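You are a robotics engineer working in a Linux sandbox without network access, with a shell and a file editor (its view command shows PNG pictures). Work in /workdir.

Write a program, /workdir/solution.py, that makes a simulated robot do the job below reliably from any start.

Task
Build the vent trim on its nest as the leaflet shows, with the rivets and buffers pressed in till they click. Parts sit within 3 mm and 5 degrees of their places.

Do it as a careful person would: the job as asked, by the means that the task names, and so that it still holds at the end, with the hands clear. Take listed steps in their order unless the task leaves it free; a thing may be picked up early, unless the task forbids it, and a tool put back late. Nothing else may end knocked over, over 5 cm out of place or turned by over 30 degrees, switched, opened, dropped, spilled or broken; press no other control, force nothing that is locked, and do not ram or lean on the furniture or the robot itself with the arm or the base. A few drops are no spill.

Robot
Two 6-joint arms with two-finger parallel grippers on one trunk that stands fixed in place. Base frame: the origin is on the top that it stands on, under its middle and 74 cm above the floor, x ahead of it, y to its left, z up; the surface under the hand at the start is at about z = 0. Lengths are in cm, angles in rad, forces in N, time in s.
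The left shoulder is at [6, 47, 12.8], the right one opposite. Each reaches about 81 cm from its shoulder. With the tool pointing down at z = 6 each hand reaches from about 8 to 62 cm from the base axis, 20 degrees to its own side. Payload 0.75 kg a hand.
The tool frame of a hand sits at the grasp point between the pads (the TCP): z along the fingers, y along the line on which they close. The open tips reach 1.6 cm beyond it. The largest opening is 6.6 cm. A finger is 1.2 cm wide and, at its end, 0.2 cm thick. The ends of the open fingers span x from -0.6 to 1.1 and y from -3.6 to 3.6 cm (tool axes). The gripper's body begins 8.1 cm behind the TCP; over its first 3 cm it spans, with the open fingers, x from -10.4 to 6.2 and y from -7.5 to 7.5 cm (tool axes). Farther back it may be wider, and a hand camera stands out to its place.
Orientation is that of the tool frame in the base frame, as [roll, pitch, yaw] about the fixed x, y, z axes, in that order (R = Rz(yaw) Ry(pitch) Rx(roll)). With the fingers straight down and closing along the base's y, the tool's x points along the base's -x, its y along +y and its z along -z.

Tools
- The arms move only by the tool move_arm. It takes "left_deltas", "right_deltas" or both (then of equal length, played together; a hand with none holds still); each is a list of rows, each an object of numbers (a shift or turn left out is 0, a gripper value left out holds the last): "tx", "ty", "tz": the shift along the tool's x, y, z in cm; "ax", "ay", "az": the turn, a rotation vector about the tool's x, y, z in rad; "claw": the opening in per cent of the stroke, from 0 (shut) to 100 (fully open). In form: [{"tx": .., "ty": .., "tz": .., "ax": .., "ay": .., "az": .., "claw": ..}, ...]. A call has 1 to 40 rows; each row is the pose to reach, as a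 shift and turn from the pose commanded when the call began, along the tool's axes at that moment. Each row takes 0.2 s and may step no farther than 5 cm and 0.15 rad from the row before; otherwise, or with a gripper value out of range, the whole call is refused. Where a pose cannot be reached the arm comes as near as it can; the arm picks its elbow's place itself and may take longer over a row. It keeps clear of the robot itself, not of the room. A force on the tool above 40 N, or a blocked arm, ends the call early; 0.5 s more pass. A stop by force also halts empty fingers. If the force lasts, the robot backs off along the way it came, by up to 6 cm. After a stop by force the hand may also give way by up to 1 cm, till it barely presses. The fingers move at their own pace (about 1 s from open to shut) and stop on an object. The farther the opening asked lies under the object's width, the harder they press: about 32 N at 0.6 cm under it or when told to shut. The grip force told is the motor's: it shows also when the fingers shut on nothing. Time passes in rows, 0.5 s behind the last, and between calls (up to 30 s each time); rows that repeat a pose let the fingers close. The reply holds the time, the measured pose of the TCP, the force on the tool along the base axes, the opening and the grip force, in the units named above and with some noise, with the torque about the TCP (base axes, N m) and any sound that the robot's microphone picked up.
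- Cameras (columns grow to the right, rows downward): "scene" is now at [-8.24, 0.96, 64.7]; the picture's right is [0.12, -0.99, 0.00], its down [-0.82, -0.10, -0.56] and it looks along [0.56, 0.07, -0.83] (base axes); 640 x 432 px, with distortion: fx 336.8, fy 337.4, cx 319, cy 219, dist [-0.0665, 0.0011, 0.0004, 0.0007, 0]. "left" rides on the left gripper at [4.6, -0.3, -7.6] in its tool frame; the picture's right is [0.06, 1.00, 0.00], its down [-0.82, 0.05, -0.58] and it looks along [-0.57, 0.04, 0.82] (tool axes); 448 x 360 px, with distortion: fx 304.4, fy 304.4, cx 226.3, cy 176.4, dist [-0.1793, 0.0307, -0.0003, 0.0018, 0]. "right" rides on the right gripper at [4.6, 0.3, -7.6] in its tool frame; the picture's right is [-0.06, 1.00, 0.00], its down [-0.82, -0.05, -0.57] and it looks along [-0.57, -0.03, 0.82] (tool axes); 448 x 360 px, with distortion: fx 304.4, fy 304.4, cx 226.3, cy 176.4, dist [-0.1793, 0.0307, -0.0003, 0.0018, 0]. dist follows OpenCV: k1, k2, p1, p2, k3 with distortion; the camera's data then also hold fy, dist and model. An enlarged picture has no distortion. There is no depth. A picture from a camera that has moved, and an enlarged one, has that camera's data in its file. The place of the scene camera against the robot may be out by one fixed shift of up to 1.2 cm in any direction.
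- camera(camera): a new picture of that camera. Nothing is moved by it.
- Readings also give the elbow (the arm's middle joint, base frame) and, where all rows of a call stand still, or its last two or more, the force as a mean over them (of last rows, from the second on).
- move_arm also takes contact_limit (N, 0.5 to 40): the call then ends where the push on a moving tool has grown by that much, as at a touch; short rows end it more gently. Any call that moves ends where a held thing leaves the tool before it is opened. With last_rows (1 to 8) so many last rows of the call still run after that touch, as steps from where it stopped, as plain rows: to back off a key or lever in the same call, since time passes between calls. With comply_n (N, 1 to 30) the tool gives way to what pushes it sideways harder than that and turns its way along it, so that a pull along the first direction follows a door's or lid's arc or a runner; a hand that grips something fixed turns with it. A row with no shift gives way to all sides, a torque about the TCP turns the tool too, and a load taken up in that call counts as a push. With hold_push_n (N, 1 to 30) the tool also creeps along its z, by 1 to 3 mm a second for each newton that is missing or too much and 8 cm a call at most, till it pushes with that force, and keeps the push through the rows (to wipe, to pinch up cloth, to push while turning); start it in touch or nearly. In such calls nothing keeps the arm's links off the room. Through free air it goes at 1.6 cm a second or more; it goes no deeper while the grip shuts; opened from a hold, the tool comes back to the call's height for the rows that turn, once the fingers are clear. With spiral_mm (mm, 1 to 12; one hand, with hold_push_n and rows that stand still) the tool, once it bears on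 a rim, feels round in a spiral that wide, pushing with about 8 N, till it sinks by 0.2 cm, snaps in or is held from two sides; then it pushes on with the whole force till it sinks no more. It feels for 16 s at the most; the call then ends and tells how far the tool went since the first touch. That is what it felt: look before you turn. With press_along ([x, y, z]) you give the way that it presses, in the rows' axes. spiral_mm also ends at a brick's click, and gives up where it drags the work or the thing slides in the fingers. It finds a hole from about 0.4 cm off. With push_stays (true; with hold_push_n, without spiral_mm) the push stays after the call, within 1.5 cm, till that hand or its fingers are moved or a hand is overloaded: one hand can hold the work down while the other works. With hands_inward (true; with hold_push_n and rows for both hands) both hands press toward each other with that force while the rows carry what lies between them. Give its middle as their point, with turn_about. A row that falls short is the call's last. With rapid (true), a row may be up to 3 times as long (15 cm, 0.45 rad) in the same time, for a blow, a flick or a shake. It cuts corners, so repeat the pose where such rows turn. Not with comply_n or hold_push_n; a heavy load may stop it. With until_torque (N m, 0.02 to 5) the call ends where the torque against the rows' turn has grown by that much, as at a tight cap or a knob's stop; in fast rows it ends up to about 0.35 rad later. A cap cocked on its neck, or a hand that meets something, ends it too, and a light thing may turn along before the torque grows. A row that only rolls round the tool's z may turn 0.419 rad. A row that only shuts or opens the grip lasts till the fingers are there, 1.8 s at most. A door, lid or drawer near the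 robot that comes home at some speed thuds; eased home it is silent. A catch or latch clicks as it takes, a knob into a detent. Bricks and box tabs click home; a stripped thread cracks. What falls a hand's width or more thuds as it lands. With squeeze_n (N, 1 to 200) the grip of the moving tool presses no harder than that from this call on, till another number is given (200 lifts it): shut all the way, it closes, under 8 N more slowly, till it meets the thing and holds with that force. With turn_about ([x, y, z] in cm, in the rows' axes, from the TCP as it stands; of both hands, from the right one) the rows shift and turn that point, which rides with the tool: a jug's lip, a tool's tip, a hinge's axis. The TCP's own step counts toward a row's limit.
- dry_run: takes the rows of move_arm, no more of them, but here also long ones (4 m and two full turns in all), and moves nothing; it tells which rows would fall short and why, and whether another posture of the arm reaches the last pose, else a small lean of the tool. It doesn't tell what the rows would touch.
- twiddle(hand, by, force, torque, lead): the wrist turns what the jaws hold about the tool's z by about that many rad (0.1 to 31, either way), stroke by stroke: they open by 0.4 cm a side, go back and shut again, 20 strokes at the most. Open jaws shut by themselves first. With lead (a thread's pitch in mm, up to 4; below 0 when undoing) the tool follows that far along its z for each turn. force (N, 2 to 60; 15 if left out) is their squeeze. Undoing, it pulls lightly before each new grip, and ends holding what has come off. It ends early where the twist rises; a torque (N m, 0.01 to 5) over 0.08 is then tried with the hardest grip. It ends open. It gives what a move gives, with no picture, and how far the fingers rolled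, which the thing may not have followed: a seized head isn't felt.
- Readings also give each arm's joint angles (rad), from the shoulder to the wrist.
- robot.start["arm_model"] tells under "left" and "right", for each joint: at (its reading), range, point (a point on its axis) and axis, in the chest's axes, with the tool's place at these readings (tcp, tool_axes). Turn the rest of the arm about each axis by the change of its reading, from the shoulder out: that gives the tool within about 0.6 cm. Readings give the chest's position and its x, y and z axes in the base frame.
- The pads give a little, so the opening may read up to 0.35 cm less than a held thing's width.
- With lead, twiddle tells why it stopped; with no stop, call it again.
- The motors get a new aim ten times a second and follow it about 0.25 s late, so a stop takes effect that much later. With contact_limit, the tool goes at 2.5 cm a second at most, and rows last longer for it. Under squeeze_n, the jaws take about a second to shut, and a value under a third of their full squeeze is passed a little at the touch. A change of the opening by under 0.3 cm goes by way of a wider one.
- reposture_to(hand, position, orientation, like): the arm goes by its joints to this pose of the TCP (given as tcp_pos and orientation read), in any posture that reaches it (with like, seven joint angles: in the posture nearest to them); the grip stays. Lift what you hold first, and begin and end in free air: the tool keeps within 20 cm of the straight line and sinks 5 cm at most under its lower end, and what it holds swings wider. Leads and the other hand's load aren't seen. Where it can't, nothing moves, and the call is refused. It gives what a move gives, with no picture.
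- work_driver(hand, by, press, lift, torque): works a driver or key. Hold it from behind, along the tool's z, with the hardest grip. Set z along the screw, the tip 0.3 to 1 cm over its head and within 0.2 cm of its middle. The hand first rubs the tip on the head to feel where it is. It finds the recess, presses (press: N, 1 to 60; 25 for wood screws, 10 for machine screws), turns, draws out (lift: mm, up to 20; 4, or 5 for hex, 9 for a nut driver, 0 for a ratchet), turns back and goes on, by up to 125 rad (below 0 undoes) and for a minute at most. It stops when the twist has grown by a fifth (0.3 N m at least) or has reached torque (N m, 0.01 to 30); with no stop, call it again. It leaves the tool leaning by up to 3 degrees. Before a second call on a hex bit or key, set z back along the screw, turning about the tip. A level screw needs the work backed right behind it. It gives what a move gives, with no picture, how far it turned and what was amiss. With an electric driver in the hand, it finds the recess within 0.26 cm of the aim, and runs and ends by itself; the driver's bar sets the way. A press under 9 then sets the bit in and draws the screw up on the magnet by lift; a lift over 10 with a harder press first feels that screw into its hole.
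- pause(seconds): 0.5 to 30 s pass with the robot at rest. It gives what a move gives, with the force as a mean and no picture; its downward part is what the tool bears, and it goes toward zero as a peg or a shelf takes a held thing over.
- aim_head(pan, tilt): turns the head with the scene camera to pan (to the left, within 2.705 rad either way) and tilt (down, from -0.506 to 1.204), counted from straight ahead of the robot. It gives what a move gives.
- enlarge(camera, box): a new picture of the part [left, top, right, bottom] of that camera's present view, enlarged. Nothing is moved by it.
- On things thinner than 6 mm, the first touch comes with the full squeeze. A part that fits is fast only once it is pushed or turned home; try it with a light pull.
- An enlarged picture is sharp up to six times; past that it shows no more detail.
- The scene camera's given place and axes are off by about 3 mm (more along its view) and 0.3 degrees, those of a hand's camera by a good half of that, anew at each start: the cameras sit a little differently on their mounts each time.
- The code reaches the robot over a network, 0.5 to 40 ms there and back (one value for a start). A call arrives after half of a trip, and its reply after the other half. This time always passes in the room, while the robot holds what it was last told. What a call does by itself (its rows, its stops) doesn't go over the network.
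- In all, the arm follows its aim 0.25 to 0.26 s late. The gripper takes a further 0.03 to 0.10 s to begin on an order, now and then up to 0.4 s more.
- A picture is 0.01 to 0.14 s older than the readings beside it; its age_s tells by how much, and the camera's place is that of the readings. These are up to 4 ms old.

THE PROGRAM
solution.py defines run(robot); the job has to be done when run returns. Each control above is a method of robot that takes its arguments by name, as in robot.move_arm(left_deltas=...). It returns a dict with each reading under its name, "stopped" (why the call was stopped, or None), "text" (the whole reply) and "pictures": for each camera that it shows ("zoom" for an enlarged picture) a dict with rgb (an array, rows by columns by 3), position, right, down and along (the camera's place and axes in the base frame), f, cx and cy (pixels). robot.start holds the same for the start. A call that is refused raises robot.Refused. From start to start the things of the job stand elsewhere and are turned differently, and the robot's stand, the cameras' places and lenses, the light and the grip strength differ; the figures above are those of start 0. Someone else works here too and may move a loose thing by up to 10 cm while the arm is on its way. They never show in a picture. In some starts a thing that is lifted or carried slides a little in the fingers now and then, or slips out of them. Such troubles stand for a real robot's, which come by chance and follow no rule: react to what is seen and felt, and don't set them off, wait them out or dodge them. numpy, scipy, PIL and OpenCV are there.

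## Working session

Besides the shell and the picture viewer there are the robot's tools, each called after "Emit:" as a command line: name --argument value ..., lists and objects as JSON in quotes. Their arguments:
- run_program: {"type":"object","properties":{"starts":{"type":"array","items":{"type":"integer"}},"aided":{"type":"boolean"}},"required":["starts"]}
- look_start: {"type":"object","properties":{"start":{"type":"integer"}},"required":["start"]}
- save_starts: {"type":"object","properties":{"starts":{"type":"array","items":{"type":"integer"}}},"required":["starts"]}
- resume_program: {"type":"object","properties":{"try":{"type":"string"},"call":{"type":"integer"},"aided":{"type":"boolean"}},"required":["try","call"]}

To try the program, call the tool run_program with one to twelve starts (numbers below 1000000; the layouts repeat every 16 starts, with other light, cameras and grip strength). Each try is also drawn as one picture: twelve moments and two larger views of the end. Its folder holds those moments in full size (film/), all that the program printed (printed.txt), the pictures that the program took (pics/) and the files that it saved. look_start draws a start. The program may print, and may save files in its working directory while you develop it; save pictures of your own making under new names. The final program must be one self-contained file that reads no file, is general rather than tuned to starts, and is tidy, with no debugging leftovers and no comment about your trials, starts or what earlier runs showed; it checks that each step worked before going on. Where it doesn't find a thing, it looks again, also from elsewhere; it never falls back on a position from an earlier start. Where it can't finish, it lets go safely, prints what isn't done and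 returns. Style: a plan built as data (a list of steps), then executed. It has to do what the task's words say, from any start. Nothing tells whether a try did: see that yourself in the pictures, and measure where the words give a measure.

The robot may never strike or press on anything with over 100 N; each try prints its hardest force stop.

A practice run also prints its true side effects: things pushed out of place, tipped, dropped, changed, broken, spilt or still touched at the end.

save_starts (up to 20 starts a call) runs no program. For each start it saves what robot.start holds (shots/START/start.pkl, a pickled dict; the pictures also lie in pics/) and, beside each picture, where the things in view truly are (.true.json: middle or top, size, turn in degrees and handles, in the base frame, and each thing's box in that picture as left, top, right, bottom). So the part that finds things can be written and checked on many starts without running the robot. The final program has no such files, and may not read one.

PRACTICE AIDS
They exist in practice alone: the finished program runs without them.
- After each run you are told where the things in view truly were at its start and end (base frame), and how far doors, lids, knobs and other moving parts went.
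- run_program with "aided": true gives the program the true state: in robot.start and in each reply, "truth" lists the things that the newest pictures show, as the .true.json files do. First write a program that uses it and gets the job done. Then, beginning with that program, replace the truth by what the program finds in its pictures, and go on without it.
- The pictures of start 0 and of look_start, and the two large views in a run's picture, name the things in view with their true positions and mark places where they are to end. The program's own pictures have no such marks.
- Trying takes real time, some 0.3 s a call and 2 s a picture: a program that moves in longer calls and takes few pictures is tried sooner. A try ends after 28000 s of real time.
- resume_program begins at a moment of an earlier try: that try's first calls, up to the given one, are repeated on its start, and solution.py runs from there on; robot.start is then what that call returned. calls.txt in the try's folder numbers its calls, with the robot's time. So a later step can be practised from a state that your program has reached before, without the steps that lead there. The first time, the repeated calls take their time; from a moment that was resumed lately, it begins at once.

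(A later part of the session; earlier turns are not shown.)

```bash
cd /workdir/dev/src; cat g_cell.py h_routes.py i_survey.py
```

```text
# ------------------------------------------------------------------ the work cell

JITTER = np.diag([0.012] * 3 + [0.0008] * 3) ** 2
RESTING = [0.4, 0.4, 0.01, 0.01, 0.01, 0.4]         # how a thing may have slid on its support
ASKEW = [0.3, 0.3, 0.3, 0.5, 0.5, 0.5]              # how it may have slipped or tipped
SEEN, WELL_SEEN = 0.5, 0.75                         # shares of an outline that the picture bears out
BENCH = np.array([65.0, 43.0])                      # half the bench's length and depth, about the nest

POLE_BALLS = np.array([(0, 0, -1, 6.0), (0, 0, 5, 4.5)] + [(-0.25 * z, 0, z, 3.8) for z in range(10, 50, 5)])
FOOT_BALLS = np.array([(0, 0, 2, 7.5), (0, 0, 11, 7.0), (0, 0, 17, 5.0), (-11, 0, 2, 8.0)]
                      + [(8 * np.cos(a), 8 * np.sin(a), 0, 2.4) for a in np.arange(20) * np.pi / 10])
STAND_BALLS = np.concatenate([POLE_BALLS] + [FOOT_BALLS + [x, y, 0, 0] for x, y, _ in SHOULDER.values()])


class View:
    """A fresh picture as a frame; it holds until an arm moves."""

    def __init__(self, cell, camera, picture):
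        self.cell, self.camera, self.picture, self.arm = cell, camera, picture, cell.arms.get(camera)
        self.errors = self.arm.mount if self.arm else cell.scene_errors

    def unknowns(self):
        return [*(self.arm.unknowns() if self.arm else ()), *self.errors]

    def pose(self):
        error = from_twist(self.cell.belief.mean[self.errors])
        if self.arm:
            return self.arm.pose() @ self.arm.camera_seat @ error
        return self.picture.read_pose @ error

    def pixels(self, points):
        return self.picture.project(apply(np.linalg.inv(self.pose()), points))

    def hidden(self, points, ignore=None):
        """Which points, in the base frame, lie behind the robot or a known thing."""
        eye = self.pose()[:3, 3]
        rays = unit(eye - points)
        solids = [(body.pose(), body.shape) for body in self.cell.bodies if body is not ignore]
        balls = [STAND_BALLS]
        for arm in self.cell.arms.values():
            solids.append((arm.pose(), finger_shape(round(arm.width, 1), grown=0.08)))
            balls.append(arm.link_balls(arm.joints))
            if arm is not self.arm:
                balls.append(moved_balls(arm.pose(), HAND_BALLS))
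        balls = np.concatenate(balls)
        depth = rays @ (eye - balls[:, :3]).T
        hidden = ((length(eye - balls[:, :3]) ** 2 - depth ** 2 < balls[:, 3] ** 2)
                  & (depth > 0) & (depth < length(eye - points)[:, None] + balls[:, 3] / 2)).any(1)
        for pose, shape in solids:
            inward = np.linalg.inv(pose)
            hidden[~hidden] = shape.hides(apply(inward, (points + 0.25 * rays)[~hidden]), apply(inward, eye)[0])
        return hidden

    def bare(self, level):
        """A mask of the pixels that should show the bare bench or, at its level, the bare nest."""
        pixels = np.stack(np.meshgrid(*[np.arange(2, size, 4) for size in self.picture.size]), -1)
        points = self.picture.on_level(self.pose(), pixels.reshape(-1, 2), level)
        local = apply(np.linalg.inv(self.cell.known(NEST)[0].pose()), points)
        bare = NEST.shape.inside(local - 0.1 * UP) if level else (np.abs(local[:, :2]) < BENCH - 1.5).all(1)
        bare[bare] = ~self.hidden(points[bare])
        bare = cv2.erode(np.uint8(bare).reshape(pixels.shape[:2]), np.ones((3, 3)))
        return cv2.resize(bare, self.picture.size, interpolation=cv2.INTER_NEAREST) > 0


class Cell:
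    """The robot and everything it knows about its surroundings."""

    def __init__(self, robot):
        self.robot, self.belief, self.bodies, self.heard = robot, Belief(), [], ""
        self.lenses = {camera: Picture(data) for camera, data in robot.start["pictures"].items()}
        self.scene_errors = self.belief.add([0.7] * 3 + [0.005] * 3)
        self.arms = {side: Arm(self, side) for side in SHOULDER}
        self.spare = Body(self.belief)

    def note(self, reply):
        for arm in self.arms.values():
            arm.read(reply)
        self.heard += reply["text"]
        return reply

    def known(self, kind):
        return [body for body in self.bodies if body.kind is kind]

    def forget(self, body):
        self.bodies.remove(body)

    def other(self, arm):
        return next(other for other in self.arms.values() if other is not arm)

    # Looking

    def outlook(self, camera):
        """What a camera would see now, without taking a picture."""
        return View(self, camera, self.lenses[camera])

    def look(self, camera, points=None, margin=1.0):
        """A picture; with points, one enlarged to show those of them that are in view."""
        if points is None:
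            return self.fresh(camera, self.robot.camera(camera=camera)["pictures"][camera])
        outlook = self.outlook(camera)
        size = outlook.picture.size
        pixels = outlook.pixels(points).clip(0, size)
        border = margin * outlook.picture.focal[0] / length(points - outlook.pose()[:3, 3]).min()
        share = np.clip(((np.ptp(pixels, axis=0) + 2 * border) / size).max(), 1 / 6, 1)
        if share > 0.85:
            return self.look(camera)
        return self.enlarge(camera, (pixels.min(0) + pixels.max(0)) / 2, share)

    def enlarge(self, camera, centre, share):
        size = self.lenses[camera].size
        corner = np.clip(centre - share * size / 2, 0, size - share * size)
        frame = np.rint(np.r_[corner, corner + share * size]).astype(int).tolist()
        return self.fresh(camera, self.robot.enlarge(camera=camera, box=frame)["pictures"]["zoom"])

    def fresh(self, camera, data):
        """A hand's picture also tells where the arm has crept to since its last reading."""
        view = View(self, camera, Picture(data))
        if view.arm:
            view.arm.joints = joints_for(camera, view.picture.read_pose @ np.linalg.inv(view.arm.camera_seat))
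        return view

    def fit(self, view, body, leeway=None):
        """Fits a body to a view. Returns the fit and a function that takes it into the belief."""
        pose, slope = self.belief.relate(view, body)
        extra = np.zeros((6, 6)) if leeway is None else body.leeway(leeway)
        spread, camera = self.belief.spread(slope) + extra + JITTER, view.pose()
        fit = fit_shape(view.picture, body.shape, pose, spread, lambda points: view.hidden(apply(camera, points), body))

        def accept():
            self.belief.loosen(body.index, extra)
            self.belief.update(slope, spread, fit)
            body.fold()

        return fit, accept

    def observe(self, view, body, leeway=None):
        """Updates the belief from a view of a body, which may have moved by the leeway."""
        fit, accept = self.fit(view, body)
        if leeway is not None and fit.seen and (fit.support < WELL_SEEN or fit.surprise > 12):
            loose, accept_loose = self.fit(view, body, leeway)
            if loose.support > fit.support + 0.08 or fit.surprise > 12:
                fit, accept = loose, accept_loose
        if fit.support > SEEN:
            accept()
        return fit

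    def in_sight(self, camera, body):
        """The points of a body's outline that a camera can see."""
        outlook, pose = self.outlook(camera), body.pose()
        points = apply(pose, body.shape.outline(between(pose, outlook.pose())[:3, 3])[0][::4])
        points = points[outlook.picture.shows(outlook.pixels(points))]
        return points[~outlook.hidden(points, body)]

    def track(self, body, cameras, leeway=None, beside=None):
        """Looks at a body with each camera that can see it; returns how well each bore it out."""
        supports = []
        for camera in cameras:
            points = self.in_sight(camera, body)
            if len(points) >= 10:
                view = self.look(camera, points, 1.2 if beside is None else 2.0)
                if beside is not None:
                    self.observe(view, beside)
                fit = self.observe(view, body, leeway)
                if fit.seen:
                    supports.append(fit.support)
        return supports

    # Keeping clear

    def clearance(self, arm, ignore=()):
        """A function for the least gap between sets of balls and everything but the arm itself."""
        things = [body for body in self.bodies if body.kind is not LEAFLET and body not in (arm.held, *ignore)]
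        cloud = np.concatenate([apply(body.pose(), body.shape.cloud) for body in things])
        tree = cKDTree(cloud, balanced_tree=False)
        others = np.r_[STAND_BALLS, self.other(arm).balls() + [0, 0, 0, 2.0]]
        bench = np.linalg.inv(self.known(NEST)[0].pose())
        boards = [body.shape.planes[0] @ np.linalg.inv(body.pose()) for body in self.known(LEAFLET)]

        def gap(balls):
            if len(balls) > 100:
                return np.concatenate([gap(some) for some in np.array_split(balls, 1 + len(balls) // 100)])
            centres, radii = balls[..., :3].reshape(-1, 3), balls[..., 3].ravel()
            distance = np.minimum(centres[:, Z], BENCH[X] - apply(bench, centres)[:, X])
            distance = np.minimum(distance, (cdist(centres, others[:, :3]) - others[:, 3]).min(1))
            for planes in boards:
                distance = np.minimum(distance, (centres @ planes[:, :3].T + planes[:, 3]).max(1) - 0.3)
            low = centres[:, Z] - radii < cloud[:, Z].max() + 1.5
            distance[low] = np.minimum(distance[low], tree.query(centres[low], eps=0.1, distance_upper_bound=6)[0])
            return (distance - radii).reshape(balls.shape[:-1]).min(-1)

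        return gap
# ------------------------------------------------------------------ choosing poses and routes


def tip_pose(numbers):
    """A fingertip pose from x, y, z, yaw, sideways lean and lean (above zero with the camera up)."""
    x, y, z, yaw, sideways, lean = np.moveaxis(np.asarray(numbers, float), -1, 0)
    return shift(x, y, z) @ turn(Z, yaw) @ turn(X, sideways) @ turn(Y, np.pi + lean)


def tip_numbers(pose):
    angles = (np.arctan2(-pose[..., X, Y], pose[..., Y, Y]), np.arcsin(pose[..., Z, Y].clip(-1, 1)), lean_of(pose))
    return np.concatenate([pose[..., :3, 3], np.stack(angles, -1)], -1)


def lean_of(pose):
    return np.arctan2(pose[..., Z, X], -pose[..., Z, Z])


def arm_balls(arm, tips, opening, loaded=True):
    """The balls that fill the arm, its hand and its load at each fingertip pose."""
    hand = [HAND_BALLS + [0, 0, 0, 0.3], finger_balls(round(opening, 1))]
    if arm.held and loaded:
        cloud = apply(arm.held.local_pose(), arm.held.shape.sparse_cloud)
        hand.append(np.c_[cloud, np.full(len(cloud), 0.3)])
    return np.concatenate([arm.link_balls(arm.joints_at(tips)),
                           moved_balls(tips @ np.linalg.inv(TIP), np.concatenate(hand))], -2)


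def strain(arm, tips):
    """How awkward fingertip poses are for the arm; infinite where it cannot take them."""
    margin = joint_margin(arm.joints_at(tips))
    return np.where(margin > 0.06, 0.1 / np.maximum(margin, 0.06), np.inf)


def crowding(arm, gap, tips, opening, least):
    """How close fingertip poses bring the arm to things; infinite under the least gap."""
    gaps = gap(arm_balls(arm, tips, opening, loaded=False))
    return np.where(gaps > least, 0.05 / np.maximum(gaps - least + 0.05, 0.05), np.inf)


def route(arm, goal, opening):
    """Fingertip poses, one to a row, that lead clear of everything to the goal, as low as may be."""
    gap, random = arm.cell.clearance(arm), np.random.default_rng(0)
    start, end = tip_numbers(arm.tip()), tip_numbers(goal)
    by_joints = tool_pose(arm.side, np.linspace(arm.joints, arm.joints_at(goal), 30))
    turned = np.unwrap(np.r_[start[3], tip_numbers(by_joints)[:, 3]])[-1]
    end[3] += 2 * np.pi * np.round((turned - end[3]) / (2 * np.pi))
    share = np.linspace(0, 1, 121)[:, None]
    ends = np.minimum(gap(arm_balls(arm, tip_pose([start, end]), opening)) - 0.15, 1.2)
    least = np.interp(share[::3, 0], [0, 0.25, 0.75, 1], [ends[0], 1.2, 1.2, ends[1]])
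    margin = min(0.03, joint_margin(arm.joints) - 0.01)
    for attempt in range(1500):
        bends = np.zeros((2, 6))
        bends[:, Z] = 1.5 * attempt
        if attempt > 5:
            bends = random.normal(size=(2, 6)) * [14, 14, 12, 1.0, 0.25, 0.6] * min(0.3 + attempt / 200, 1.6)
            bends[:, Z] = np.abs(bends[:, Z]) + 2
        numbers = start + share * (end - start) + 4 * share * (1 - share) * (bends[0] + share * (bends[1] - bends[0]))
        tips = tip_pose(numbers)
        joints = arm.joints_at(tips)
        if joint_margin(joints).min() < margin or np.abs(np.diff(joints, axis=0)).max() > 0.2:
            continue
        if (gap(arm_balls(arm, tips[::3], opening)) > least).all():
            steps = np.diff(numbers, axis=0)
            effort = np.r_[0, np.cumsum(np.max([length(steps[:, :3]) / 3.6, length(steps[:, 3:]) / 0.125,
                                                np.abs(np.diff(joints, axis=0)).max(1) / 0.2], 0))]
            shares = np.interp(ease(int(effort[-1]) + 1) * effort[-1], effort, share[:, 0])
            return tip_pose(np.transpose([np.interp(shares, share[:, 0], column) for column in numbers.T]))
    raise Trouble("there is no clear route")


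def travel(arm, goal, opening=None):
    arm.follow(route(arm, goal, max(arm.width, opening or 0)), opening=opening)


def park(arm):
    """Takes the hand up beside the work, from where its camera still sees the nest."""
    nest = arm.cell.known(NEST)[0].pose()
    y = np.clip(SHOULDER[arm.side][Y], nest[Y, 3] - BENCH[X] + 18, None)
    goal = tip_pose([27, y, 24, heading(nest[:3, 3] - [27, y, 0]), 0, -0.25])
    if length(to_twist(between(arm.tip(), goal))) > 2:
        travel(arm, goal, None if arm.held else STROKE)


def viewpoints(arm, point, distance, least):
    """Clear fingertip poses from which the hand's camera looks at a point."""
    turns = tip_pose([(0, 0, 0, yaw, sideways, lean) for yaw in np.arange(12) * np.pi / 6
                      for sideways in (-0.35, 0, 0.35) for lean in (-0.3, 0.1, 0.5)])
    aim = between(TIP, arm.camera_seat) @ [0, -0.2 * distance, distance, 1]
    tips = shift(*(point - (turns @ aim)[:, :3]).T) @ turns
    tips = tips[strain(arm, tips) < 0.6]
    return tips[np.isfinite(crowding(arm, arm.cell.clearance(arm), tips, STROKE, least))] if len(tips) else tips
# ------------------------------------------------------------------ finding things

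LARGE = (HOLDER, CARRIER, RIM)
SMALL = (BAR, LONG_VANE, SHORT_VANE, BUFFER, RIVET)
FOUND = 0.62                                        # the support asked of a thing that is seen anew
LEAST_PATCH = 1.2                                   # the length of stray edges that is worth a look

Patch = namedtuple("Patch", "points size weight")


def missing(cell, kinds):
    return [kind for kind in kinds if len(cell.known(kind)) < kind.count]


def collides(cell, kind, pose):
    """Whether a thing at this pose would lie inside a known one."""
    points = apply(pose, kind.shape.cloud[::1 + len(kind.shape.cloud) // 300])
    return any(body.shape.inside(apply(np.linalg.inv(body.pose()), points)).mean() > 0.1 for body in cell.bodies)


def adopt(cell, view, guesses, leeways=(RESTING,)):
    """Takes the best of some guesses (kind, pose) as a new body, if the view bears it out."""
    body, options = cell.spare, []
    for kind, pose in guesses:
        for doubt, leeway in enumerate(leeways):
            body.set(kind, pose)
            fit = cell.fit(view, body, leeway)[0]
            support = fit.support - 0.12 * doubt
            if support > FOUND and fit.seen > 2 * length(kind.shape.corners).max():
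                if kind is LEAFLET or not collides(cell, kind, pose @ from_twist(fit.twist)):
                    options.append(((support - SEEN) * np.sqrt(fit.seen), support, kind, pose, leeway))
            if not 0.35 < fit.support < 0.8:
                break
    if not options:
        return None
    _, body.support, kind, pose, leeway = max(options, key=lambda option: option[0])
    body.set(kind, pose)
    cell.fit(view, body, leeway)[1]()
    cell.bodies.append(body)
    cell.spare = Body(cell.belief)
    return body


def find_large(cell, view, kind):
    for _, pose in sweep(view.picture, view.pose(), kind, np.eye(4), np.array([34.0, 0, 0]), (38, 66), 6):
        close = cell.look(view.camera, apply(pose, kind.shape.corners), 2.5)
        poses = sweep(close.picture, close.pose(), kind, np.eye(4), pose[:3, 3], 2.5, 2)
        if adopt(cell, close, [(kind, pose) for _, pose in poses], (RESTING, ASKEW)):
            return


def find_leaflet(cell, view):
    """The leaflet stands somewhere behind the nest and faces it."""
    nest = cell.known(NEST)[0].pose()
    poses = []
    for x, y, yaw in product((-5, 0, 5), (14, 18, 22), (-0.1, 0.1)):
        cell.spare.set(LEAFLET, nest @ shift(x, y) @ turn(Z, yaw))
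        fit, _ = cell.fit(view, cell.spare, [2.0, 1.5, 0.01, 0.01, 0.01, 2.5])
        poses.append(cell.spare.pose() @ from_twist(fit.twist))
    adopt(cell, view, [(LEAFLET, pose) for pose in poses])


def stray_edges(view, level):
    """Rows of (x, y, z, length) for the edges on a level that no known thing explains."""
    strength, camera = length(view.picture.edge_map), view.pose()
    rows, columns = np.nonzero((strength > 0.3) & view.bare(level))
    points = view.picture.on_level(camera, np.c_[columns, rows], level + 0.6)
    return np.c_[points, strength[rows, columns] * length(points - camera[:3, 3]) / view.picture.focal[0]]


def clusters(marks):
    """Groups weighted points that lie close together, the strongest group first."""
    if not len(marks):
        return []
    cells = tuple(((marks[:, :2] - marks[:, :2].min(0)) / 0.25).astype(int).T)
    grid = np.zeros(np.max(cells, 1) + 1, bool)
    grid[cells] = True
    labels = ndimage.label(ndimage.binary_dilation(grid), np.ones((3, 3)))[0][cells]
    groups = [marks[labels == label] for label in np.flatnonzero(np.bincount(labels, marks[:, 3]) > LEAST_PATCH)]
    return sorted((Patch(group[:, :3], length(np.ptp(group[:, :2], axis=0)), group[:, 3].sum()) for group in groups),
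                  key=lambda patch: -patch.weight)


def identify(cell, camera, patch, level):
    """Looks closely at a patch and adopts the parts that lie in it."""
    view = cell.look(camera, patch.points, 2.0)
    centre = np.r_[(patch.points.min(0) + patch.points.max(0))[:2] / 2, level]
    reach = np.ptp(patch.points[:, :2], axis=0) / 2 + 0.8
    pixels = view.pixels(patch.points).clip(0, view.picture.size - 1).astype(int)
    for _ in range(6):
        bare = view.bare(level)
        left = patch.points[bare[pixels[:, 1], pixels[:, 0]]]
        if len(left) * patch.weight < LEAST_PATCH * len(patch.points) / 2:
            return
        size, guesses = length(np.ptp(left, axis=0)), []
        for kind in SMALL:
            if length(kind.shape.high - kind.shape.low) < 2 * size + 2:
                found = [option for rest in kind.rests
                         for option in sweep(view.picture, view.pose(), kind, rest, centre, reach, 2, bare)]
                best = sorted(found, key=lambda option: -option[0])[:4 if kind.round else 2]
                guesses += [(kind, pose) for score, pose in best if score > 0.25]
        if not adopt(cell, view, guesses, (RESTING, ASKEW)):
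            return


def scan(cell, camera, level=0.0):
    """Searches all that a camera sees for the things that are missing."""
    if missing(cell, LARGE):
        view = cell.look(camera)
        for kind in missing(cell, LARGE):
            find_large(cell, view, kind)
    if missing(cell, SMALL):
        tiles = 3 if camera == "scene" else 2
        views = [cell.enlarge(camera, (np.array(tile) + 0.5) / tiles * cell.lenses[camera].size, 1.04 / tiles)
                 for tile in product(range(tiles), repeat=2)]
        for patch in clusters(np.concatenate([stray_edges(view, level) for view in views]))[:25]:
            identify(cell, camera, patch, level)


def calibrate_fingers(cell, view):
    """The open fingers show how the camera sits on the hand."""
    pose, slope = cell.belief.relate(view, view.arm)
    spread = cell.belief.spread(slope) + 9 * JITTER
    fit = fit_shape(view.picture, finger_shape(STROKE, sections=2), pose, spread, None)
    if fit.support > SEEN:
        cell.belief.update(slope, spread, fit)


def calibrate(cell, arm):
    """Looks at the large things from widely different postures, which shows the arm's errors."""
    marks = [body for body in cell.bodies if body.kind in (NEST, *LARGE)]
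    spots = [apply(body.pose(), [x, 0, 0])[0] for body in marks for x in ((-11, 11) if body.kind is NEST else (0,))]
    tips = np.concatenate([viewpoints(arm, spot, 23, 3.5) for spot in spots])
    joints, visited = arm.joints_at(tips) * [1.5, 1, 1, 1, 1, 0.4], [arm.joints * [1.5, 1, 1, 1, 1, 0.4]]
    chosen = []
    for _ in range(7):
        chosen.append(cdist(joints, visited).min(1).argmax())
        visited.append(joints[chosen[-1]])
    for tip in sorted(tips[chosen], key=lambda tip: arm.joints_at(tip)[5]):
        try:
            travel(arm, tip, STROKE)
        except Trouble:
            continue
        view = cell.look(arm.side)
        calibrate_fingers(cell, view)
        sights = [(len(cell.in_sight(arm.side, body)), body) for body in marks]
        for count, body in sorted(sights, key=lambda sight: -sight[0]):
            if count > 100 and length(between(view.pose(), body.pose())[:3, 3]) < 45:
                cell.observe(view, body, RESTING)


def survey(cell):
    find_large(cell, cell.look("scene"), NEST)
    if missing(cell, [NEST]):
        raise Trouble("the nest is not to be seen")
    for arm in cell.arms.values():
        park(arm)
        arm.synchronise()
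    cell.track(cell.known(NEST)[0], ["scene"])
    find_leaflet(cell, cell.look("scene"))
    scan(cell, "scene")
    for arm in cell.arms.values():
        calibrate(cell, arm)
        park(arm)
```

```bash
cd /workdir/dev/src; cat j_grasps.py k_handling.py l_task.py; cd ..; for f in build.py ed.py lib.py show.py debug.py mosaic.py p5.py offscan.py; do echo "#### $f"; cat $f; done
```

```text
# ------------------------------------------------------------------ choosing grasps

HOVER = 3.5                                         # height from which a hand comes straight down
SPARE = 0.7                                         # how much wider than a part the fingers open

Move = namedtuple("Move", "arm grasp target")       # the grasp in the part's frame; target None for its seat


def squared(kind, pose):
    """A round part's pose, rolled about its axis so that its y lies level."""
    if not kind.round:
        return pose
    return shift(*pose[:3, 3]) @ turn(Z, heading(pose[:3, Z])) @ turn(Y, tilt_of(pose))


def awkwardness(kind, tips, seating):
    """How ill fingertip poses suit a part. A stud is set with the camera low, so that it sees the stem."""
    lean, sideways = lean_of(tips), np.abs(tips[..., Z, Y])
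    low, best, high = (-1.15, -0.7, -0.45) if seating and kind.round else (-0.9, 0.0, 0.74)
    return np.where((lean > low) & (lean < high) & (sideways < max(0.06, sideways.min() + 0.03)),
                    (lean - best) ** 2, np.inf)


def access_costs(arm, gap, width, tips, costs=0.0):
    """Adds what it costs to come down to fingertip poses. Without gap, only reach and the bench count."""
    costs = costs + np.where(apply(tips @ np.linalg.inv(TIP), HAND_BALLS[:, :3])[..., Z].min(-1) > 2.7, 0, np.inf)
    for lift in (0, HOVER):
        keep = np.isfinite(costs)
        costs[keep] += strain(arm, shift(z=lift) @ tips[keep]) / 2
    for lift, spare, least in ((0, SPARE, 0.06), (HOVER, 2 * SPARE, 0.6)):
        keep = np.isfinite(costs)
        if gap and keep.any():
            costs[keep] += crowding(arm, gap, shift(z=lift) @ tips[keep], width + spare, least)
    return costs


def grasp_costs(arm, gap, kind, poses, seating=False, usable=True):
    """The cost of each grasp of a part at each of its poses."""
    tips = poses[:, None] @ kind.grasps
    return access_costs(arm, gap, kind.width, tips, np.where(usable, awkwardness(kind, tips, seating), np.inf))


def release_poses(kind, seat):
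    """The poses in which a part is let go at its seat; a stud then still stands proud."""
    return seat @ shift(z=PROUD * kind.round) @ kind.symmetries


def plan_move(cell, body, seat):
    """The best way to bring a part to its seat, or else to a free spot from where it can be seated."""
    kind, arms = body.kind, list(cell.arms.values())
    gaps = [cell.clearance(arm, [body]) for arm in arms]
    here = squared(kind, body.pose()) @ kind.symmetries
    taking = np.array([grasp_costs(arm, gap, kind, here) for arm, gap in zip(arms, gaps)])
    seating = np.array([grasp_costs(arm, gap, kind, release_poses(kind, seat), True).min(0)
                        for arm, gap in zip(arms, gaps)])
    if not np.isfinite(taking).any() or not np.isfinite(seating).any():
        raise Trouble(f"no hand can get at the {kind.name}")

    def move(putting, target):
        costs = taking + putting[:, None]
        i, j, k = np.unravel_index(costs.argmin(), costs.shape)
        return costs.min(), Move(arms[i], between(body.pose(), here[j] @ kind.grasps[k]), target)

    options = [move(seating, None)]
    if options[0][0] > 2.2:
        usable = np.isfinite(taking).any(1) | np.isfinite(seating)
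        spots = free_spots(kind, gaps[0])

        def by_way_of(poses, gaps):
            costs = np.stack([grasp_costs(arm, gap, kind, poses, usable=use) for arm, gap, use in zip(arms, gaps, usable)], 1)
            detour = length(poses[:, :2, 3] - seat[:2, 3]) + length(poses[:, :2, 3] - here[0, :2, 3])
            return costs, (2 * costs + seating).min((1, 2)) + detour / 200

        costs, onward = by_way_of(spots, [None, None])
        totals = (costs + taking.min(1)).min((1, 2)) + onward
        spots = spots[np.argsort(totals)[:min(60, np.isfinite(totals).sum())]]
        if len(spots):
            for spot, putting, later in zip(spots, *by_way_of(spots, gaps)):
                options.append(move(putting + later / 2, spot))
    cost, best = min(options, key=lambda option: option[0])
    if not np.isfinite(cost):
        raise Trouble(f"no hand can bring the {kind.name} to its place")
    return best


def free_spots(kind, gap):
    """Poses on the bench in which a part can be laid down with room around it."""
    rest = next(rest for rest in kind.rests if not kind.round or tilt_of(rest) > 1)
    x, y, yaw = (axis.ravel() for axis in np.meshgrid(np.arange(8, 52, 4), np.arange(-44, 48, 4), np.arange(12) * np.pi / 6))
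    spots = shift(x, y) @ turn(Z, yaw) @ rest
    points = apply(spots, kind.shape.sparse_cloud)
    points[..., Z] = 2.6
    return spots[gap(np.concatenate([points, np.full(points.shape[:2] + (1,), 2.5)], -1)) > 0]
# ------------------------------------------------------------------ handling parts

GRIPPED = [0.08, 0.08, 0.05, 0.1, 0.1, 0.1]         # how a part moves as the fingers shut or open on it


def confirm(cell, body, cameras, leeway, beside=None):
    """Looks for a body where it should be, and gives it up for lost if it is not there."""
    supports = cell.track(body, cameras, leeway, beside)
    if supports and max(supports) <= SEEN:
        cell.forget(body)
        raise Trouble(f"the {body.kind.name} is not where it should be")


def holds(arm, kind):
    return kind.width - 0.5 < arm.width < kind.width + 0.2


def pick(cell, arm, body, grasp):
    kind = body.kind
    park(cell.other(arm))
    travel(arm, shift(z=HOVER) @ body.pose() @ grasp, kind.width + 2 * SPARE)
    confirm(cell, body, [arm.side], RESTING)
    arm.slide(shift(z=1.8) @ body.pose() @ grasp, opening=kind.width + SPARE)
    arm.settle(body.pose() @ grasp)
    cell.track(body, [arm.side], RESTING)
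    arm.grip(0.0)
    if not holds(arm, kind):
        arm.grip(kind.width + SPARE)
        raise Trouble(f"the fingers have not got the {kind.name}")
    body.hand_to(arm)
    body.loosen(GRIPPED)
    arm.held = body
    arm.slide(shift(z=HOVER) @ arm.tip())
    cell.track(body, [arm.side], ASKEW)


def carry(cell, arm, poses):
    """Takes the held part to above the handiest of some poses, and returns that one."""
    body = arm.held
    tips = poses @ between(body.pose(), arm.tip())
    costs = access_costs(arm, cell.clearance(arm), body.kind.width, shift(z=0.1) @ tips)
    if not np.isfinite(costs).any():
        raise Trouble(f"the {body.kind.name} sits badly in the fingers")
    travel(arm, shift(z=HOVER) @ tips[costs.argmin()])
    return poses[costs.argmin()]


def tip_for(arm, pose):
    """The fingertip pose that gives the held part this pose."""
    return pose @ between(arm.held.pose(), arm.tip())


def release(arm, parent):
    body, arm.held = arm.held, None
    body.hand_to(parent)
    body.loosen(GRIPPED)
    arm.grip(body.kind.width + SPARE)
    arm.slide(shift(z=HOVER) @ arm.tip())


def put_down(cell, arm, spot):
    body = arm.held
    carry(cell, arm, spot @ body.kind.symmetries)
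    cell.track(body, [arm.side], ASKEW)
    arm.slide(tip_for(arm, shift(z=0.05) @ nearest(body, spot)), 0.6)
    release(arm, TABLE)
    body.set(body.kind, spot)
    body.loosen(RESTING)
    confirm(cell, body, [arm.side, "scene"], ASKEW)


def nearest(body, pose):
    """Of the poses that look the same as this one, that nearest to the body's."""
    poses = pose @ body.kind.symmetries
    return poses[np.trace(between(body.pose(), poses), axis1=1, axis2=2).argmax()]


def misfit(body, seat):
    """How far the body is from its seat at the worst: sideways and in height."""
    points = body.shape.corners * ([0, 0, 1] if body.kind.round else 1)
    errors = apply(body.pose(), points) - apply(nearest(body, seat), points)
    return length(errors[:, :2]).max(), np.abs(errors[:, Z]).max()


def take_aim(cell, arm, base):
    """Measures where the held part is against the work, from all sides."""
    view = cell.look(arm.side)
    for mark in cell.bodies:
        if mark is not arm.held and mark.kind in (NEST, CARRIER, RIM, BAR) and base in (mark, mark.parent):
            cell.observe(view, mark)
    cell.track(arm.held, [arm.side], ASKEW)
    cell.track(arm.held, ["scene", cell.other(arm).side], ASKEW, base)


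def seat_part(cell, arm, base, seat):
    """Sets the held part into its seat, circling a little as it goes in."""
    body, kind = arm.held, arm.held.kind
    seat = between(base.pose(), carry(cell, arm, release_poses(kind, base.pose() @ seat)))
    take_aim(cell, arm, base)
    for attempt in range(4):
        for _ in range(3):
            above = shift(z=kind.depth + 0.4) @ base.pose() @ seat
            arm.settle(tip_for(arm, above))
            take_aim(cell, arm, base)
            if misfit(body, above)[0] < 0.25:
                break
        heights = np.r_[np.linspace(kind.depth + 0.3, kind.depth - 0.3, 14), np.arange(kind.depth - 0.4, 0, -0.15), 0, 0]
        rows = np.arange(len(heights))
        circle = (0.05 + 0.04 * attempt) * np.interp(rows, [5, 12, 16], [0, 1, 0]) * np.exp(1.2j * rows)
        arm.follow(shift(circle.real, circle.imag, heights) @ tip_for(arm, base.pose() @ seat), 2.0 * (heights == 0))
        body.loosen(GRIPPED)
        take_aim(cell, arm, base)
        sideways, height = misfit(body, base.pose() @ seat)
        if sideways < 0.2 and height < (0.9 if kind.round else 0.3):
            break
        arm.slide(shift(z=kind.depth) @ arm.tip(), 0.5)
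    else:
        raise Trouble(f"the {kind.name} does not go into its seat")
    arm.follow(arm.tip()[None], 0.1)
    release(arm, base)
    confirm(cell, body, [arm.side, "scene", cell.other(arm).side], ASKEW, base)


def press(cell, body, base, seat):
    """Pushes a stud home with the shut fingertips."""
    crown = base.pose() @ seat @ shift(z=body.shape.high[Z])
    tips = crown @ body.kind.symmetries @ turn(Y, np.pi)
    arms = list(cell.arms.values())
    costs = np.array([access_costs(arm, cell.clearance(arm, [body]), -SPARE, tips)
                      + 0.05 * np.nan_to_num(length(arm.joints_at(tips) - arm.joints)) for arm in arms])
    if not np.isfinite(costs).any():
        raise Trouble(f"no hand can press the {body.kind.name}")
    i, j = np.unravel_index(costs.argmin(), costs.shape)
    arm, home = arms[i], between(base.pose(), tips[j])
    park(cell.other(arm))
    travel(arm, shift(z=HOVER) @ tips[j], 0.0)
    cell.track(base, [arm.side])
    confirm(cell, body, [arm.side], ASKEW)
    proud = misfit(body, base.pose() @ seat)[1]
    arm.settle(shift(z=proud + 0.4) @ base.pose() @ home)
    arm.follow(shift(z=np.linspace(proud + 0.3, 0, 8)) @ base.pose() @ home, 0.1)
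    for push in (5, 10, 15, 20, 25, 30):
        arm.follow(np.array([base.pose() @ home] * 3), np.linspace(push - 3, push, 3))
        if "click" in cell.heard:
            break
    arm.follow(shift(z=np.r_[0, 0, 0, 0.3, 1, 2, HOVER]) @ arm.tip(), push * np.r_[0.6, 0.3, np.zeros(5)])
    body.loosen([0.01, 0.01, proud, 0.05, 0.05, 0.0])
    confirm(cell, body, [arm.side, "scene", cell.other(arm).side], ASKEW, base)
# ------------------------------------------------------------------ the job

Step = namedtuple("Step", "what kind base seat")


def over(holes_at, z):
    return [shift(x, y, z) for x, y in holes_at]


RIM_SEAT, BAR_SEAT = shift(0, -1.3, CARRIER_TOP), shift(0, 3.8, CARRIER_TOP)
PLAN = [
    Step("carrier on the nest's pins", CARRIER, NEST, shift(*(NEST_PINS - EAR_HOLES)[0], NEST_TOP)),
    *[Step("long vane in a middle pocket", LONG_VANE, CARRIER, shift(x, -1.3, POCKET_FLOOR)) for x in (-2, 2)],
    *[Step("short vane in an outer pocket", SHORT_VANE, CARRIER, shift(x, -0.8, POCKET_FLOOR)) for x in (-6, 6)],
    Step("rim on the carrier", RIM, CARRIER, RIM_SEAT),
    Step("closing bar on the carrier", BAR, CARRIER, BAR_SEAT),
    *[Step("rivet in the rim", RIVET, CARRIER, RIM_SEAT @ hole) for hole in over(RIM_HOLES, COVER_TOP)],
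    *[Step("rivet in the closing bar", RIVET, CARRIER, BAR_SEAT @ hole) for hole in over(BAR_HOLES, COVER_TOP)],
    *[Step("buffer in a tab", BUFFER, CARRIER, hole) for hole in over(TAB_HOLES, CARRIER_TOP)],
]
#### build.py
import glob,sys
def source(extra=()):
    return '\n\n'.join(open(f).read() for f in sorted(glob.glob('/workdir/dev/src/*.py'))+list(extra))
if __name__=='__main__':
    s=source(sys.argv[1:]); compile(s,'solution.py','exec'); open('/workdir/solution.py','w').write(s); print(s.count('\n'),'lines')
#### ed.py
def rep(f,*pairs):
    p='/workdir/dev/'+(f if '.py' in f else __import__('glob').glob('/workdir/dev/src/%s_*.py'%f)[0][13:]); s=open(p).read()
    for a,b in zip(pairs[::2],pairs[1::2]):
        if isinstance(a,tuple):
            i=s.index(a[0]); j=s.index(a[1],i+1) if a[1] else len(s); s=s[:i]+b+s[j:]
        else:
            assert s.count(a)==1,(s.count(a),a); s=s.replace(a,b)
    open(p,'w').write(s)
#### lib.py
import sys,glob,pickle,time,json
sys.path.insert(0,'/workdir/dev')
for _f in sorted(glob.glob('/workdir/dev/src/*.py')): exec(compile(open(_f).read(),_f,'exec'))
from mont import mont
np.set_printoptions(precision=3,suppress=True,linewidth=200)
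def draw(pic,cons,k=1,g=.7):
    im=(255*(pic.rgb/255)**g).astype('u1'); im=cv2.resize(im,None,fx=k,fy=k,interpolation=cv2.INTER_CUBIC)
    for c,col in cons:
        for (u,v),w in zip((c.pixels+.5)*k-.5,c.weight):
            u,v=int(round(u)),int(round(v))
            im[v:v+1+(k>1),u:u+1+(k>1)]=col if w==1 else (0,200,255)
    return im
def log(run): return pickle.load(open('/workdir/runs/%s/log.pkl'%run,'rb'))
def read_pose(r,h):
    a=r[h+'_orientation']; return shift(*r[h+'_tcp_pos'])@turn(Z,a[2])@turn(Y,a[1])@turn(X,a[0])
KINDS={k.name:k for k in (NEST,LEAFLET,HOLDER,CARRIER,RIM,BAR,LONG_VANE,SHORT_VANE,RIVET,BUFFER)}
@lru_cache(64)
def picfiles(run):
    d='/workdir/runs/%s/'%run; calls=[int(l.split()[0]) for l in open(d+'calls.txt') if l.split()[-1] in('camera','enlarge')]
    fs=sorted((f for f in glob.glob(d+'pics/*.png') if not f.split('/')[-1].startswith('000_')),key=lambda f:int(f.split('/')[-1].split('_')[0]))
    return dict(zip(calls,fs))
def rawpic(run,call): return cv2.imread(picfiles(run)[call])[...,::-1]
def fits(run): return pickle.load(open('/workdir/runs/%s/dbg.pkl'%run,'rb'))['fits']
def gam(im,g=.6): return (255*(im/255)**g).astype('u1')
class _NS: pass
def fake_hidden(f):
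    cell=_NS(); cell.bodies=[]; cell.arms={}
    for n,P in f['others']:
        b=_NS(); b.shape=KINDS[n].shape; b.kind=KINDS[n]; b.pose=lambda P=P:P; cell.bodies.append(b)
    for h,(P,w) in f['arms'].items():
        a=Arm.__new__(Arm); a.side=h; a.pose=lambda P=P:P; a.width=w; a.joints=np.nan_to_num(joints_for(h,P)); cell.arms[h]=a
    v=View.__new__(View); v.cell=cell; v.arm=cell.arms.get(f['cam']); v.pose=lambda:f['C']
    return lambda p:v.hidden(apply(f['C'],p))
def observations(runs,names,sig=(.1,.1,.1,.02,.02,.02)):
    O=[]
    for r in runs:
        for f in fits(r):
            if f['kind'] in names:
                O.append(dict(pic=Picture(dict(f['data'],rgb=rawpic(r,f['call']))),pose=between(f['C'],f['W']),S=np.diag(np.square(sig)),hidden=fake_hidden(f),arg=f['kind'],f=f,run=r))
    return O
#### show.py
# show.py run cols scale calls...   (raw pictures; prefix o for overlays)
from lib import *
run,cols,sc=sys.argv[1],int(sys.argv[2]),float(sys.argv[3]); ims=[];L=[]
for c in sys.argv[4:]:
    if c[0]=='o':
        for f in sorted(glob.glob('/workdir/runs/%s/ov/%04d_*'%(run,int(c[1:])))): ims.append(f); L.append(c)
    else: ims.append(gam(rawpic(run,int(c)))); L.append(c)
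mont(ims,cols,'/tmp/a.png',L,sc)
#### debug.py
# ---- development logging (not part of the final program)
import pickle as _pk, time as _t, os as _os, traceback as _tb
np.set_printoptions(precision=2, suppress=True, linewidth=220)
cv2.setNumThreads(1)
try:
    import ctypes as _ct
        for _n in ('scipy_openblas_set_num_threads64_','scipy_openblas_set_num_threads','openblas_set_num_threads'):
            try: getattr(_ct.CDLL(_l),_n)(1)
            except Exception: pass
except Exception: pass
_out=open('out.txt','w',buffering=1); _T0=_t.time(); _os.makedirs('ov',exist_ok=True)
_S=dict(call=0,clock=0,truth={},moves=[],fits=[],n=0,wait=0)
def LOG(*a): print('[%d %.0f/%.0f]'%(_S['call'],_S['clock'],_t.time()-_T0),*a,file=_out)
class _Robot:
    def __init__(s,r): s._r=r; s.start=r.start; s.Refused=r.Refused
    def __getattr__(s,n):
        f=getattr(s._r,n)
        def g(**k):
            _S['call']+=1; t=_t.time(); r=f(**k); _S['wait']+=_t.time()-t; _S['clock']=r.get('clock',_S['clock'])
            if 'truth' in r: _S['truth']=r['truth']
            for p in r.get('pictures',{}).values(): p['call']=_S['call']
            if 'left_tcp_pos' in r:
                _S['last']=r
                extra=[l for l in r['text'].split('\n') if l and not l.startswith(('clock','left_','right_','chest','head pan','left joints allow','right joints allow','truth'))]
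                if extra: LOG('   TEXT',' | '.join(extra)[:400])
            return r
        return g
def _wrap(owner,name):
    def deco(f):
        old=owner[name] if isinstance(owner,dict) else getattr(owner,name)
        new=lambda *a,**k: f(old,*a,**k)
        if isinstance(owner,dict): owner[name]=new
        else: setattr(owner,name,new)
    return deco
@_wrap(Picture,'__init__')
def _(old,s,d): old(s,d); s.call=d.get('call',0); s.data={k:v for k,v in d.items() if k!='rgb'}
def _desc(T): return '%s tilt %.1f yaw %.1f'%(T[:3,3],np.degrees(tilt_of(T)),np.degrees(heading(T[:3,2] if tilt_of(T)>.3 else T[:3,0])))
def _truth(body):
    c=apply(body.pose(),(body.shape.low+body.shape.high)/2)[0]
    ts=[t for t in _S['truth'] if t['name'].endswith(body.kind.name)]
    if not ts: return ''
    t=min(ts,key=lambda t:length(c-t['centre'])); return '| err %s tilt %s'%(c-t['centre'],t['tilt'])
@_wrap(Cell,'fit')
def _(old,s,view,body,leeway=None):
    fit,accept=old(s,view,body,leeway); cam=view.pose(); T=between(cam,body.pose()); kind=body.kind
    def save(tag):
        hid=lambda p:view.hidden(apply(cam,p),body); im=(255*(view.picture.rgb/255)**.6).astype('u1')
        for P,col in ((T,(255,0,255)),(T@from_twist(fit.twist),(0,255,0))):
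            c=Contour(view.picture,kind.shape,P,hid); u=np.rint(c.pixels).astype(int); im[u[:,1],u[:,0]]=col
        cv2.putText(im,'%d %s %s %.2f %s'%(view.picture.call,view.camera,kind.name,fit.support,tag),(3,im.shape[0]-6),0,.5,(255,255,0),1)
        cv2.imwrite('ov/%04d_%s_%s%s.jpg'%(view.picture.call,view.camera,kind.name.split()[-1],tag),im[...,::-1],[1,92])
    _S['lastfit']=save
    def acc():
        save(''); before=body.pose(); accept()
        _S['fits'].append(dict(call=view.picture.call,cam=view.camera,data=view.picture.data,kind=kind.name,T=T,fit=tuple(fit),W=body.pose(),C=view.pose(),arms={h:(a.pose(),a.width) for h,a in s.arms.items()},others=[(b.kind.name,b.pose()) for b in s.bodies if b is not body]))
        LOG('   see %s %s%d sup %.2f seen %.0f chi %.1f%s'%(view.camera[0],kind.name,body.index[0]//6-8,fit.support,fit.seen,fit.surprise,'' if leeway is None else ' LOOSE'),'d',before[:3,:3]@fit.twist[:3],_desc(body.pose()),_truth(body))
    return fit,acc
@_wrap(Cell,'observe')
def _(old,s,view,body,*a,**k):
    fit=old(s,view,body,*a,**k)
    if fit.support<=SEEN and fit.seen: _S['lastfit']('_MISS'); LOG('   MISS',view.camera,body.kind.name,'sup %.2f seen %.0f'%(fit.support,fit.seen),_truth(body))
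    return fit
@_wrap(Arm,'follow')
def _(old,s,tips,*a,**k):
    q0=s.joints
    try: old(s,tips,*a,**k)
    finally:
        _S['moves'].append(dict(call=_S['call'],side=s.side,q0=q0,q=s.joints,want=s.joints_at(tips[-1]),cmd=s.command,friction=s.friction,sag=s.sag,a=a,k=k,held=s.held and s.held.kind.name))
        LOG('  move',s.side[0],len(tips),'to',tips[-1][:3,3],'lean %.0f'%np.degrees(lean_of(tips[-1])),'miss',s.tip()[:3,3]-tips[-1][:3,3],'%.1f mrad'%(1e3*length(to_twist(between(s.tip(),tips[-1]))[3:])),'F',np.array(_S['last'][s.side+'_contact_force']),'w',s.width)
@_wrap(Arm,'grip')
def _(old,s,*a,**k): old(s,*a,**k); LOG('  grip',s.side[0],a,'w',s.width,'F',_S['last'][s.side+'_grip_force'])
@_wrap(Trouble,'__init__')
def _(old,s,*a): old(s,*a); LOG('TROUBLE',*a)
@_wrap(globals(),'identify')
def _(old,cell,camera,patch,*a):
    n=len(cell.bodies); old(cell,camera,patch,*a)
    LOG('  patch',patch.points.mean(0)[:2],'size %.1f w %.1f'%(patch.size,patch.weight),[b.kind.name for b in cell.bodies[n:]])
@_wrap(globals(),'run')
def _(old,robot):
    try: old(_Robot(robot))
    except BaseException: LOG(_tb.format_exc()); print("CRASH",_tb.format_exc()[-400:])
    finally: LOG('END wait %.0f'%_S['wait']); _pk.dump({k:_S[k] for k in ('moves','fits')},open('dbg.pkl','wb'))
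#### mosaic.py
def mosaic(robot):
    st={k:v for k,v in _S['last'].items()}
    r=robot.camera(camera='scene'); pics=[r['pictures']['scene']]
    for i,j in product(range(6),repeat=2):
        x,y=round(i*(640-112)/5),round(j*(432-76)/5); pics.append(robot.enlarge(camera='scene',box=[x,y,x+112,y+76])['pictures']['zoom'])
    _pk.dump(dict(state=st,start=robot.start,pics=pics,truth=r['truth']),open('mosaic.pkl','wb'))
#### p5.py
def scan(cell,camera):
    view=cell.look('scene')
    for t in list(_S['truth']):
        k=next((k for k in LARGE+SMALL if t['name'].endswith(k.name)),None)
        if k is None or not missing(cell,[k]): continue
        T=turn(Z,np.radians(t['yaw']-(90 if k.round else 0)))@resting(k.shape,np.radians(t['tilt'] if k.round else 0))
        mid=(k.shape.low+k.shape.high)/2; T=shift(*(t['centre'][:2]-apply(T,mid)[0][:2]))@T
        if any(length(apply(b.pose(),mid)[0]-t['centre'])<1.5 for b in cell.known(k)): continue
        v=cell.look('scene',apply(T,k.shape.corners),2.5)
        if not adopt(cell,v,[(k,T)]):
            LOG('not adopted',k.name,t); b=Body(cell.belief); b.set(k,T); b.loosen(RESTING); cell.bodies.append(b)
def run(robot):
    cell = Cell(robot)
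    survey(cell)
    mosaic(robot)
    done=[]
    for st in PLAN:
        LOG('=====',st.what); base=cell.known(st.base)[0]
        scan(cell,'scene')
        body=[b for b in cell.known(st.kind) if b not in done][0]
        for _ in range(3):
            m=plan_move(cell,body,base.pose()@st.seat); LOG('== pick',m.arm.side,m.target is not None)
            pick(cell,m.arm,body,m.grasp); cell.heard=''
            LOG('== in hand',to_twist(between(m.grasp,between(body.pose(),m.arm.tip()))))
            if m.target is None: break
            put_down(cell,m.arm,m.target)
        seat_part(cell,m.arm,base,st.seat); LOG('== misfit',misfit(body,base.pose()@st.seat))
        if st.kind.round: press(cell,body,base,st.seat); LOG('== misfit',misfit(body,base.pose()@st.seat))
        done.append(body)
    for a in cell.arms.values(): park(a)
#### offscan.py
from lib import *
cv2.setNumThreads(1)
class Rob:
    def __init__(s,run):
        M=s.M=pickle.load(open('/workdir/runs/%s/mosaic.pkl'%run,'rb')); s.start=M['start']; s.full=M['pics'][0]; s.P=Picture(s.full); s.f=1900.; s.c=np.array([2100,1450])
        s.can=np.zeros((2900,4200,3),np.uint8)
        for p in M['pics'][1:]:
            k=s.f/p['f']; A=np.array([[k,0,s.c[0]-k*p['cx']],[0,k,s.c[1]-k*p['cy']]]); cv2.warpAffine(np.asarray(p['rgb']),A,(4200,2900),s.can,cv2.INTER_CUBIC,cv2.BORDER_TRANSPARENT)
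        s.grain=np.median([Picture(p).grain for p in M['pics'][1::5]]); s.n=0
    def camera(s,camera): return dict(pictures=dict(scene=s.full))
    def enlarge(s,camera,box):
        s.n+=1; r=s.P.rays([((box[0]+box[2])/2,(box[1]+box[3])/2),(box[0],(box[1]+box[3])/2),(box[2],(box[1]+box[3])/2)])[:,:2]; f=640/(r[2,0]-r[1,0]); c=np.array([320,217])-f*r[0]; k=s.f/f
        m=int(np.ceil(k)); A=np.array([[k/m,0,s.c[0]-k*c[0]-k*(m-1)/2/m],[0,k/m,s.c[1]-k*c[1]-k*(m-1)/2/m]])
        im=cv2.resize(cv2.warpAffine(s.can,A,(640*m,435*m),flags=cv2.INTER_CUBIC|cv2.WARP_INVERSE_MAP),(640,435),interpolation=cv2.INTER_AREA).astype('f4')
        if k>1.3: im=cv2.GaussianBlur(im,(0,0),.6)+np.random.default_rng(s.n).normal(size=im.shape)*(s.grain-.15)*4
        return dict(pictures=dict(zoom=dict(s.M['pics'][1],rgb=im.clip(0,255),f=f,cx=c[0],cy=c[1])))
def centre(b): return apply(b.pose(),(b.shape.low+b.shape.high)/2)[0]
if __name__=='__main__':
  ims=[];L=[]
  for run in sys.argv[2:]:
    R=Rob(run); cell=Cell(R); cell.note(R.M['state']); t=time.time()
    find_large(cell,cell.look('scene'),NEST); cell.track(cell.known(NEST)[0],['scene']); find_leaflet(cell,cell.look('scene')); t1=time.time()
    scan(cell,'scene'); s=''; TR=list(R.M['truth'])
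    for b in cell.bodies:
        m=[x for x in TR if x['name'].endswith(b.kind.name) and length((centre(b)-x['centre'])[:2])<2.2]
        ok=bool(m) or b.kind in(NEST,LEAFLET,HOLDER)
        if m: TR.remove(m[0])
        bad=m and b.kind is not LEAFLET and abs(np.degrees(tilt_of(b.pose()))-m[0]['tilt'])>3
        s+=' %s%.0f'%(b.kind.name[:3],100*b.support)+('' if ok else '(FALSE %s)'%centre(b)[:2].round())+('(tilt %.0f/%d)'%(np.degrees(tilt_of(b.pose())),m[0]['tilt']) if bad else '')
        if not ok or bad or b.support<.72 and b.kind is not LEAFLET:
            v=cell.look('scene',apply(b.pose(),b.shape.corners)); c=Contour(v.picture,b.shape,between(v.pose(),b.pose())); c.pixels=c.pixels[::2]; ims.append(draw(v.picture,[(c,(0,255,0))])[137:297,220:420]); L.append('%s %s %.2f %s'%(run[-2:],b.kind.name,b.support,'' if ok else 'FALSE'))
    for x in TR:
        if x['name']!='leaflet': v=cell.look('scene',np.array([x['centre']])); ims.append(draw(v.picture,[])[137:297,220:420]); L.append(run[-2:]+' MISSED '+x['name'])
    print(run,s,'MISSED',[(x['name'],x['centre']) for x in TR],'t %.0f+%.0f'%(t1-t,time.time()-t1),'pics',R.n,flush=True)
    pickle.dump([(b.kind.name,b.pose()) for b in cell.bodies],open('/workdir/runs/%s/bodies.pkl'%run,'wb'))
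  if ims: mont(ims,5,sys.argv[1],L,1.5)
```

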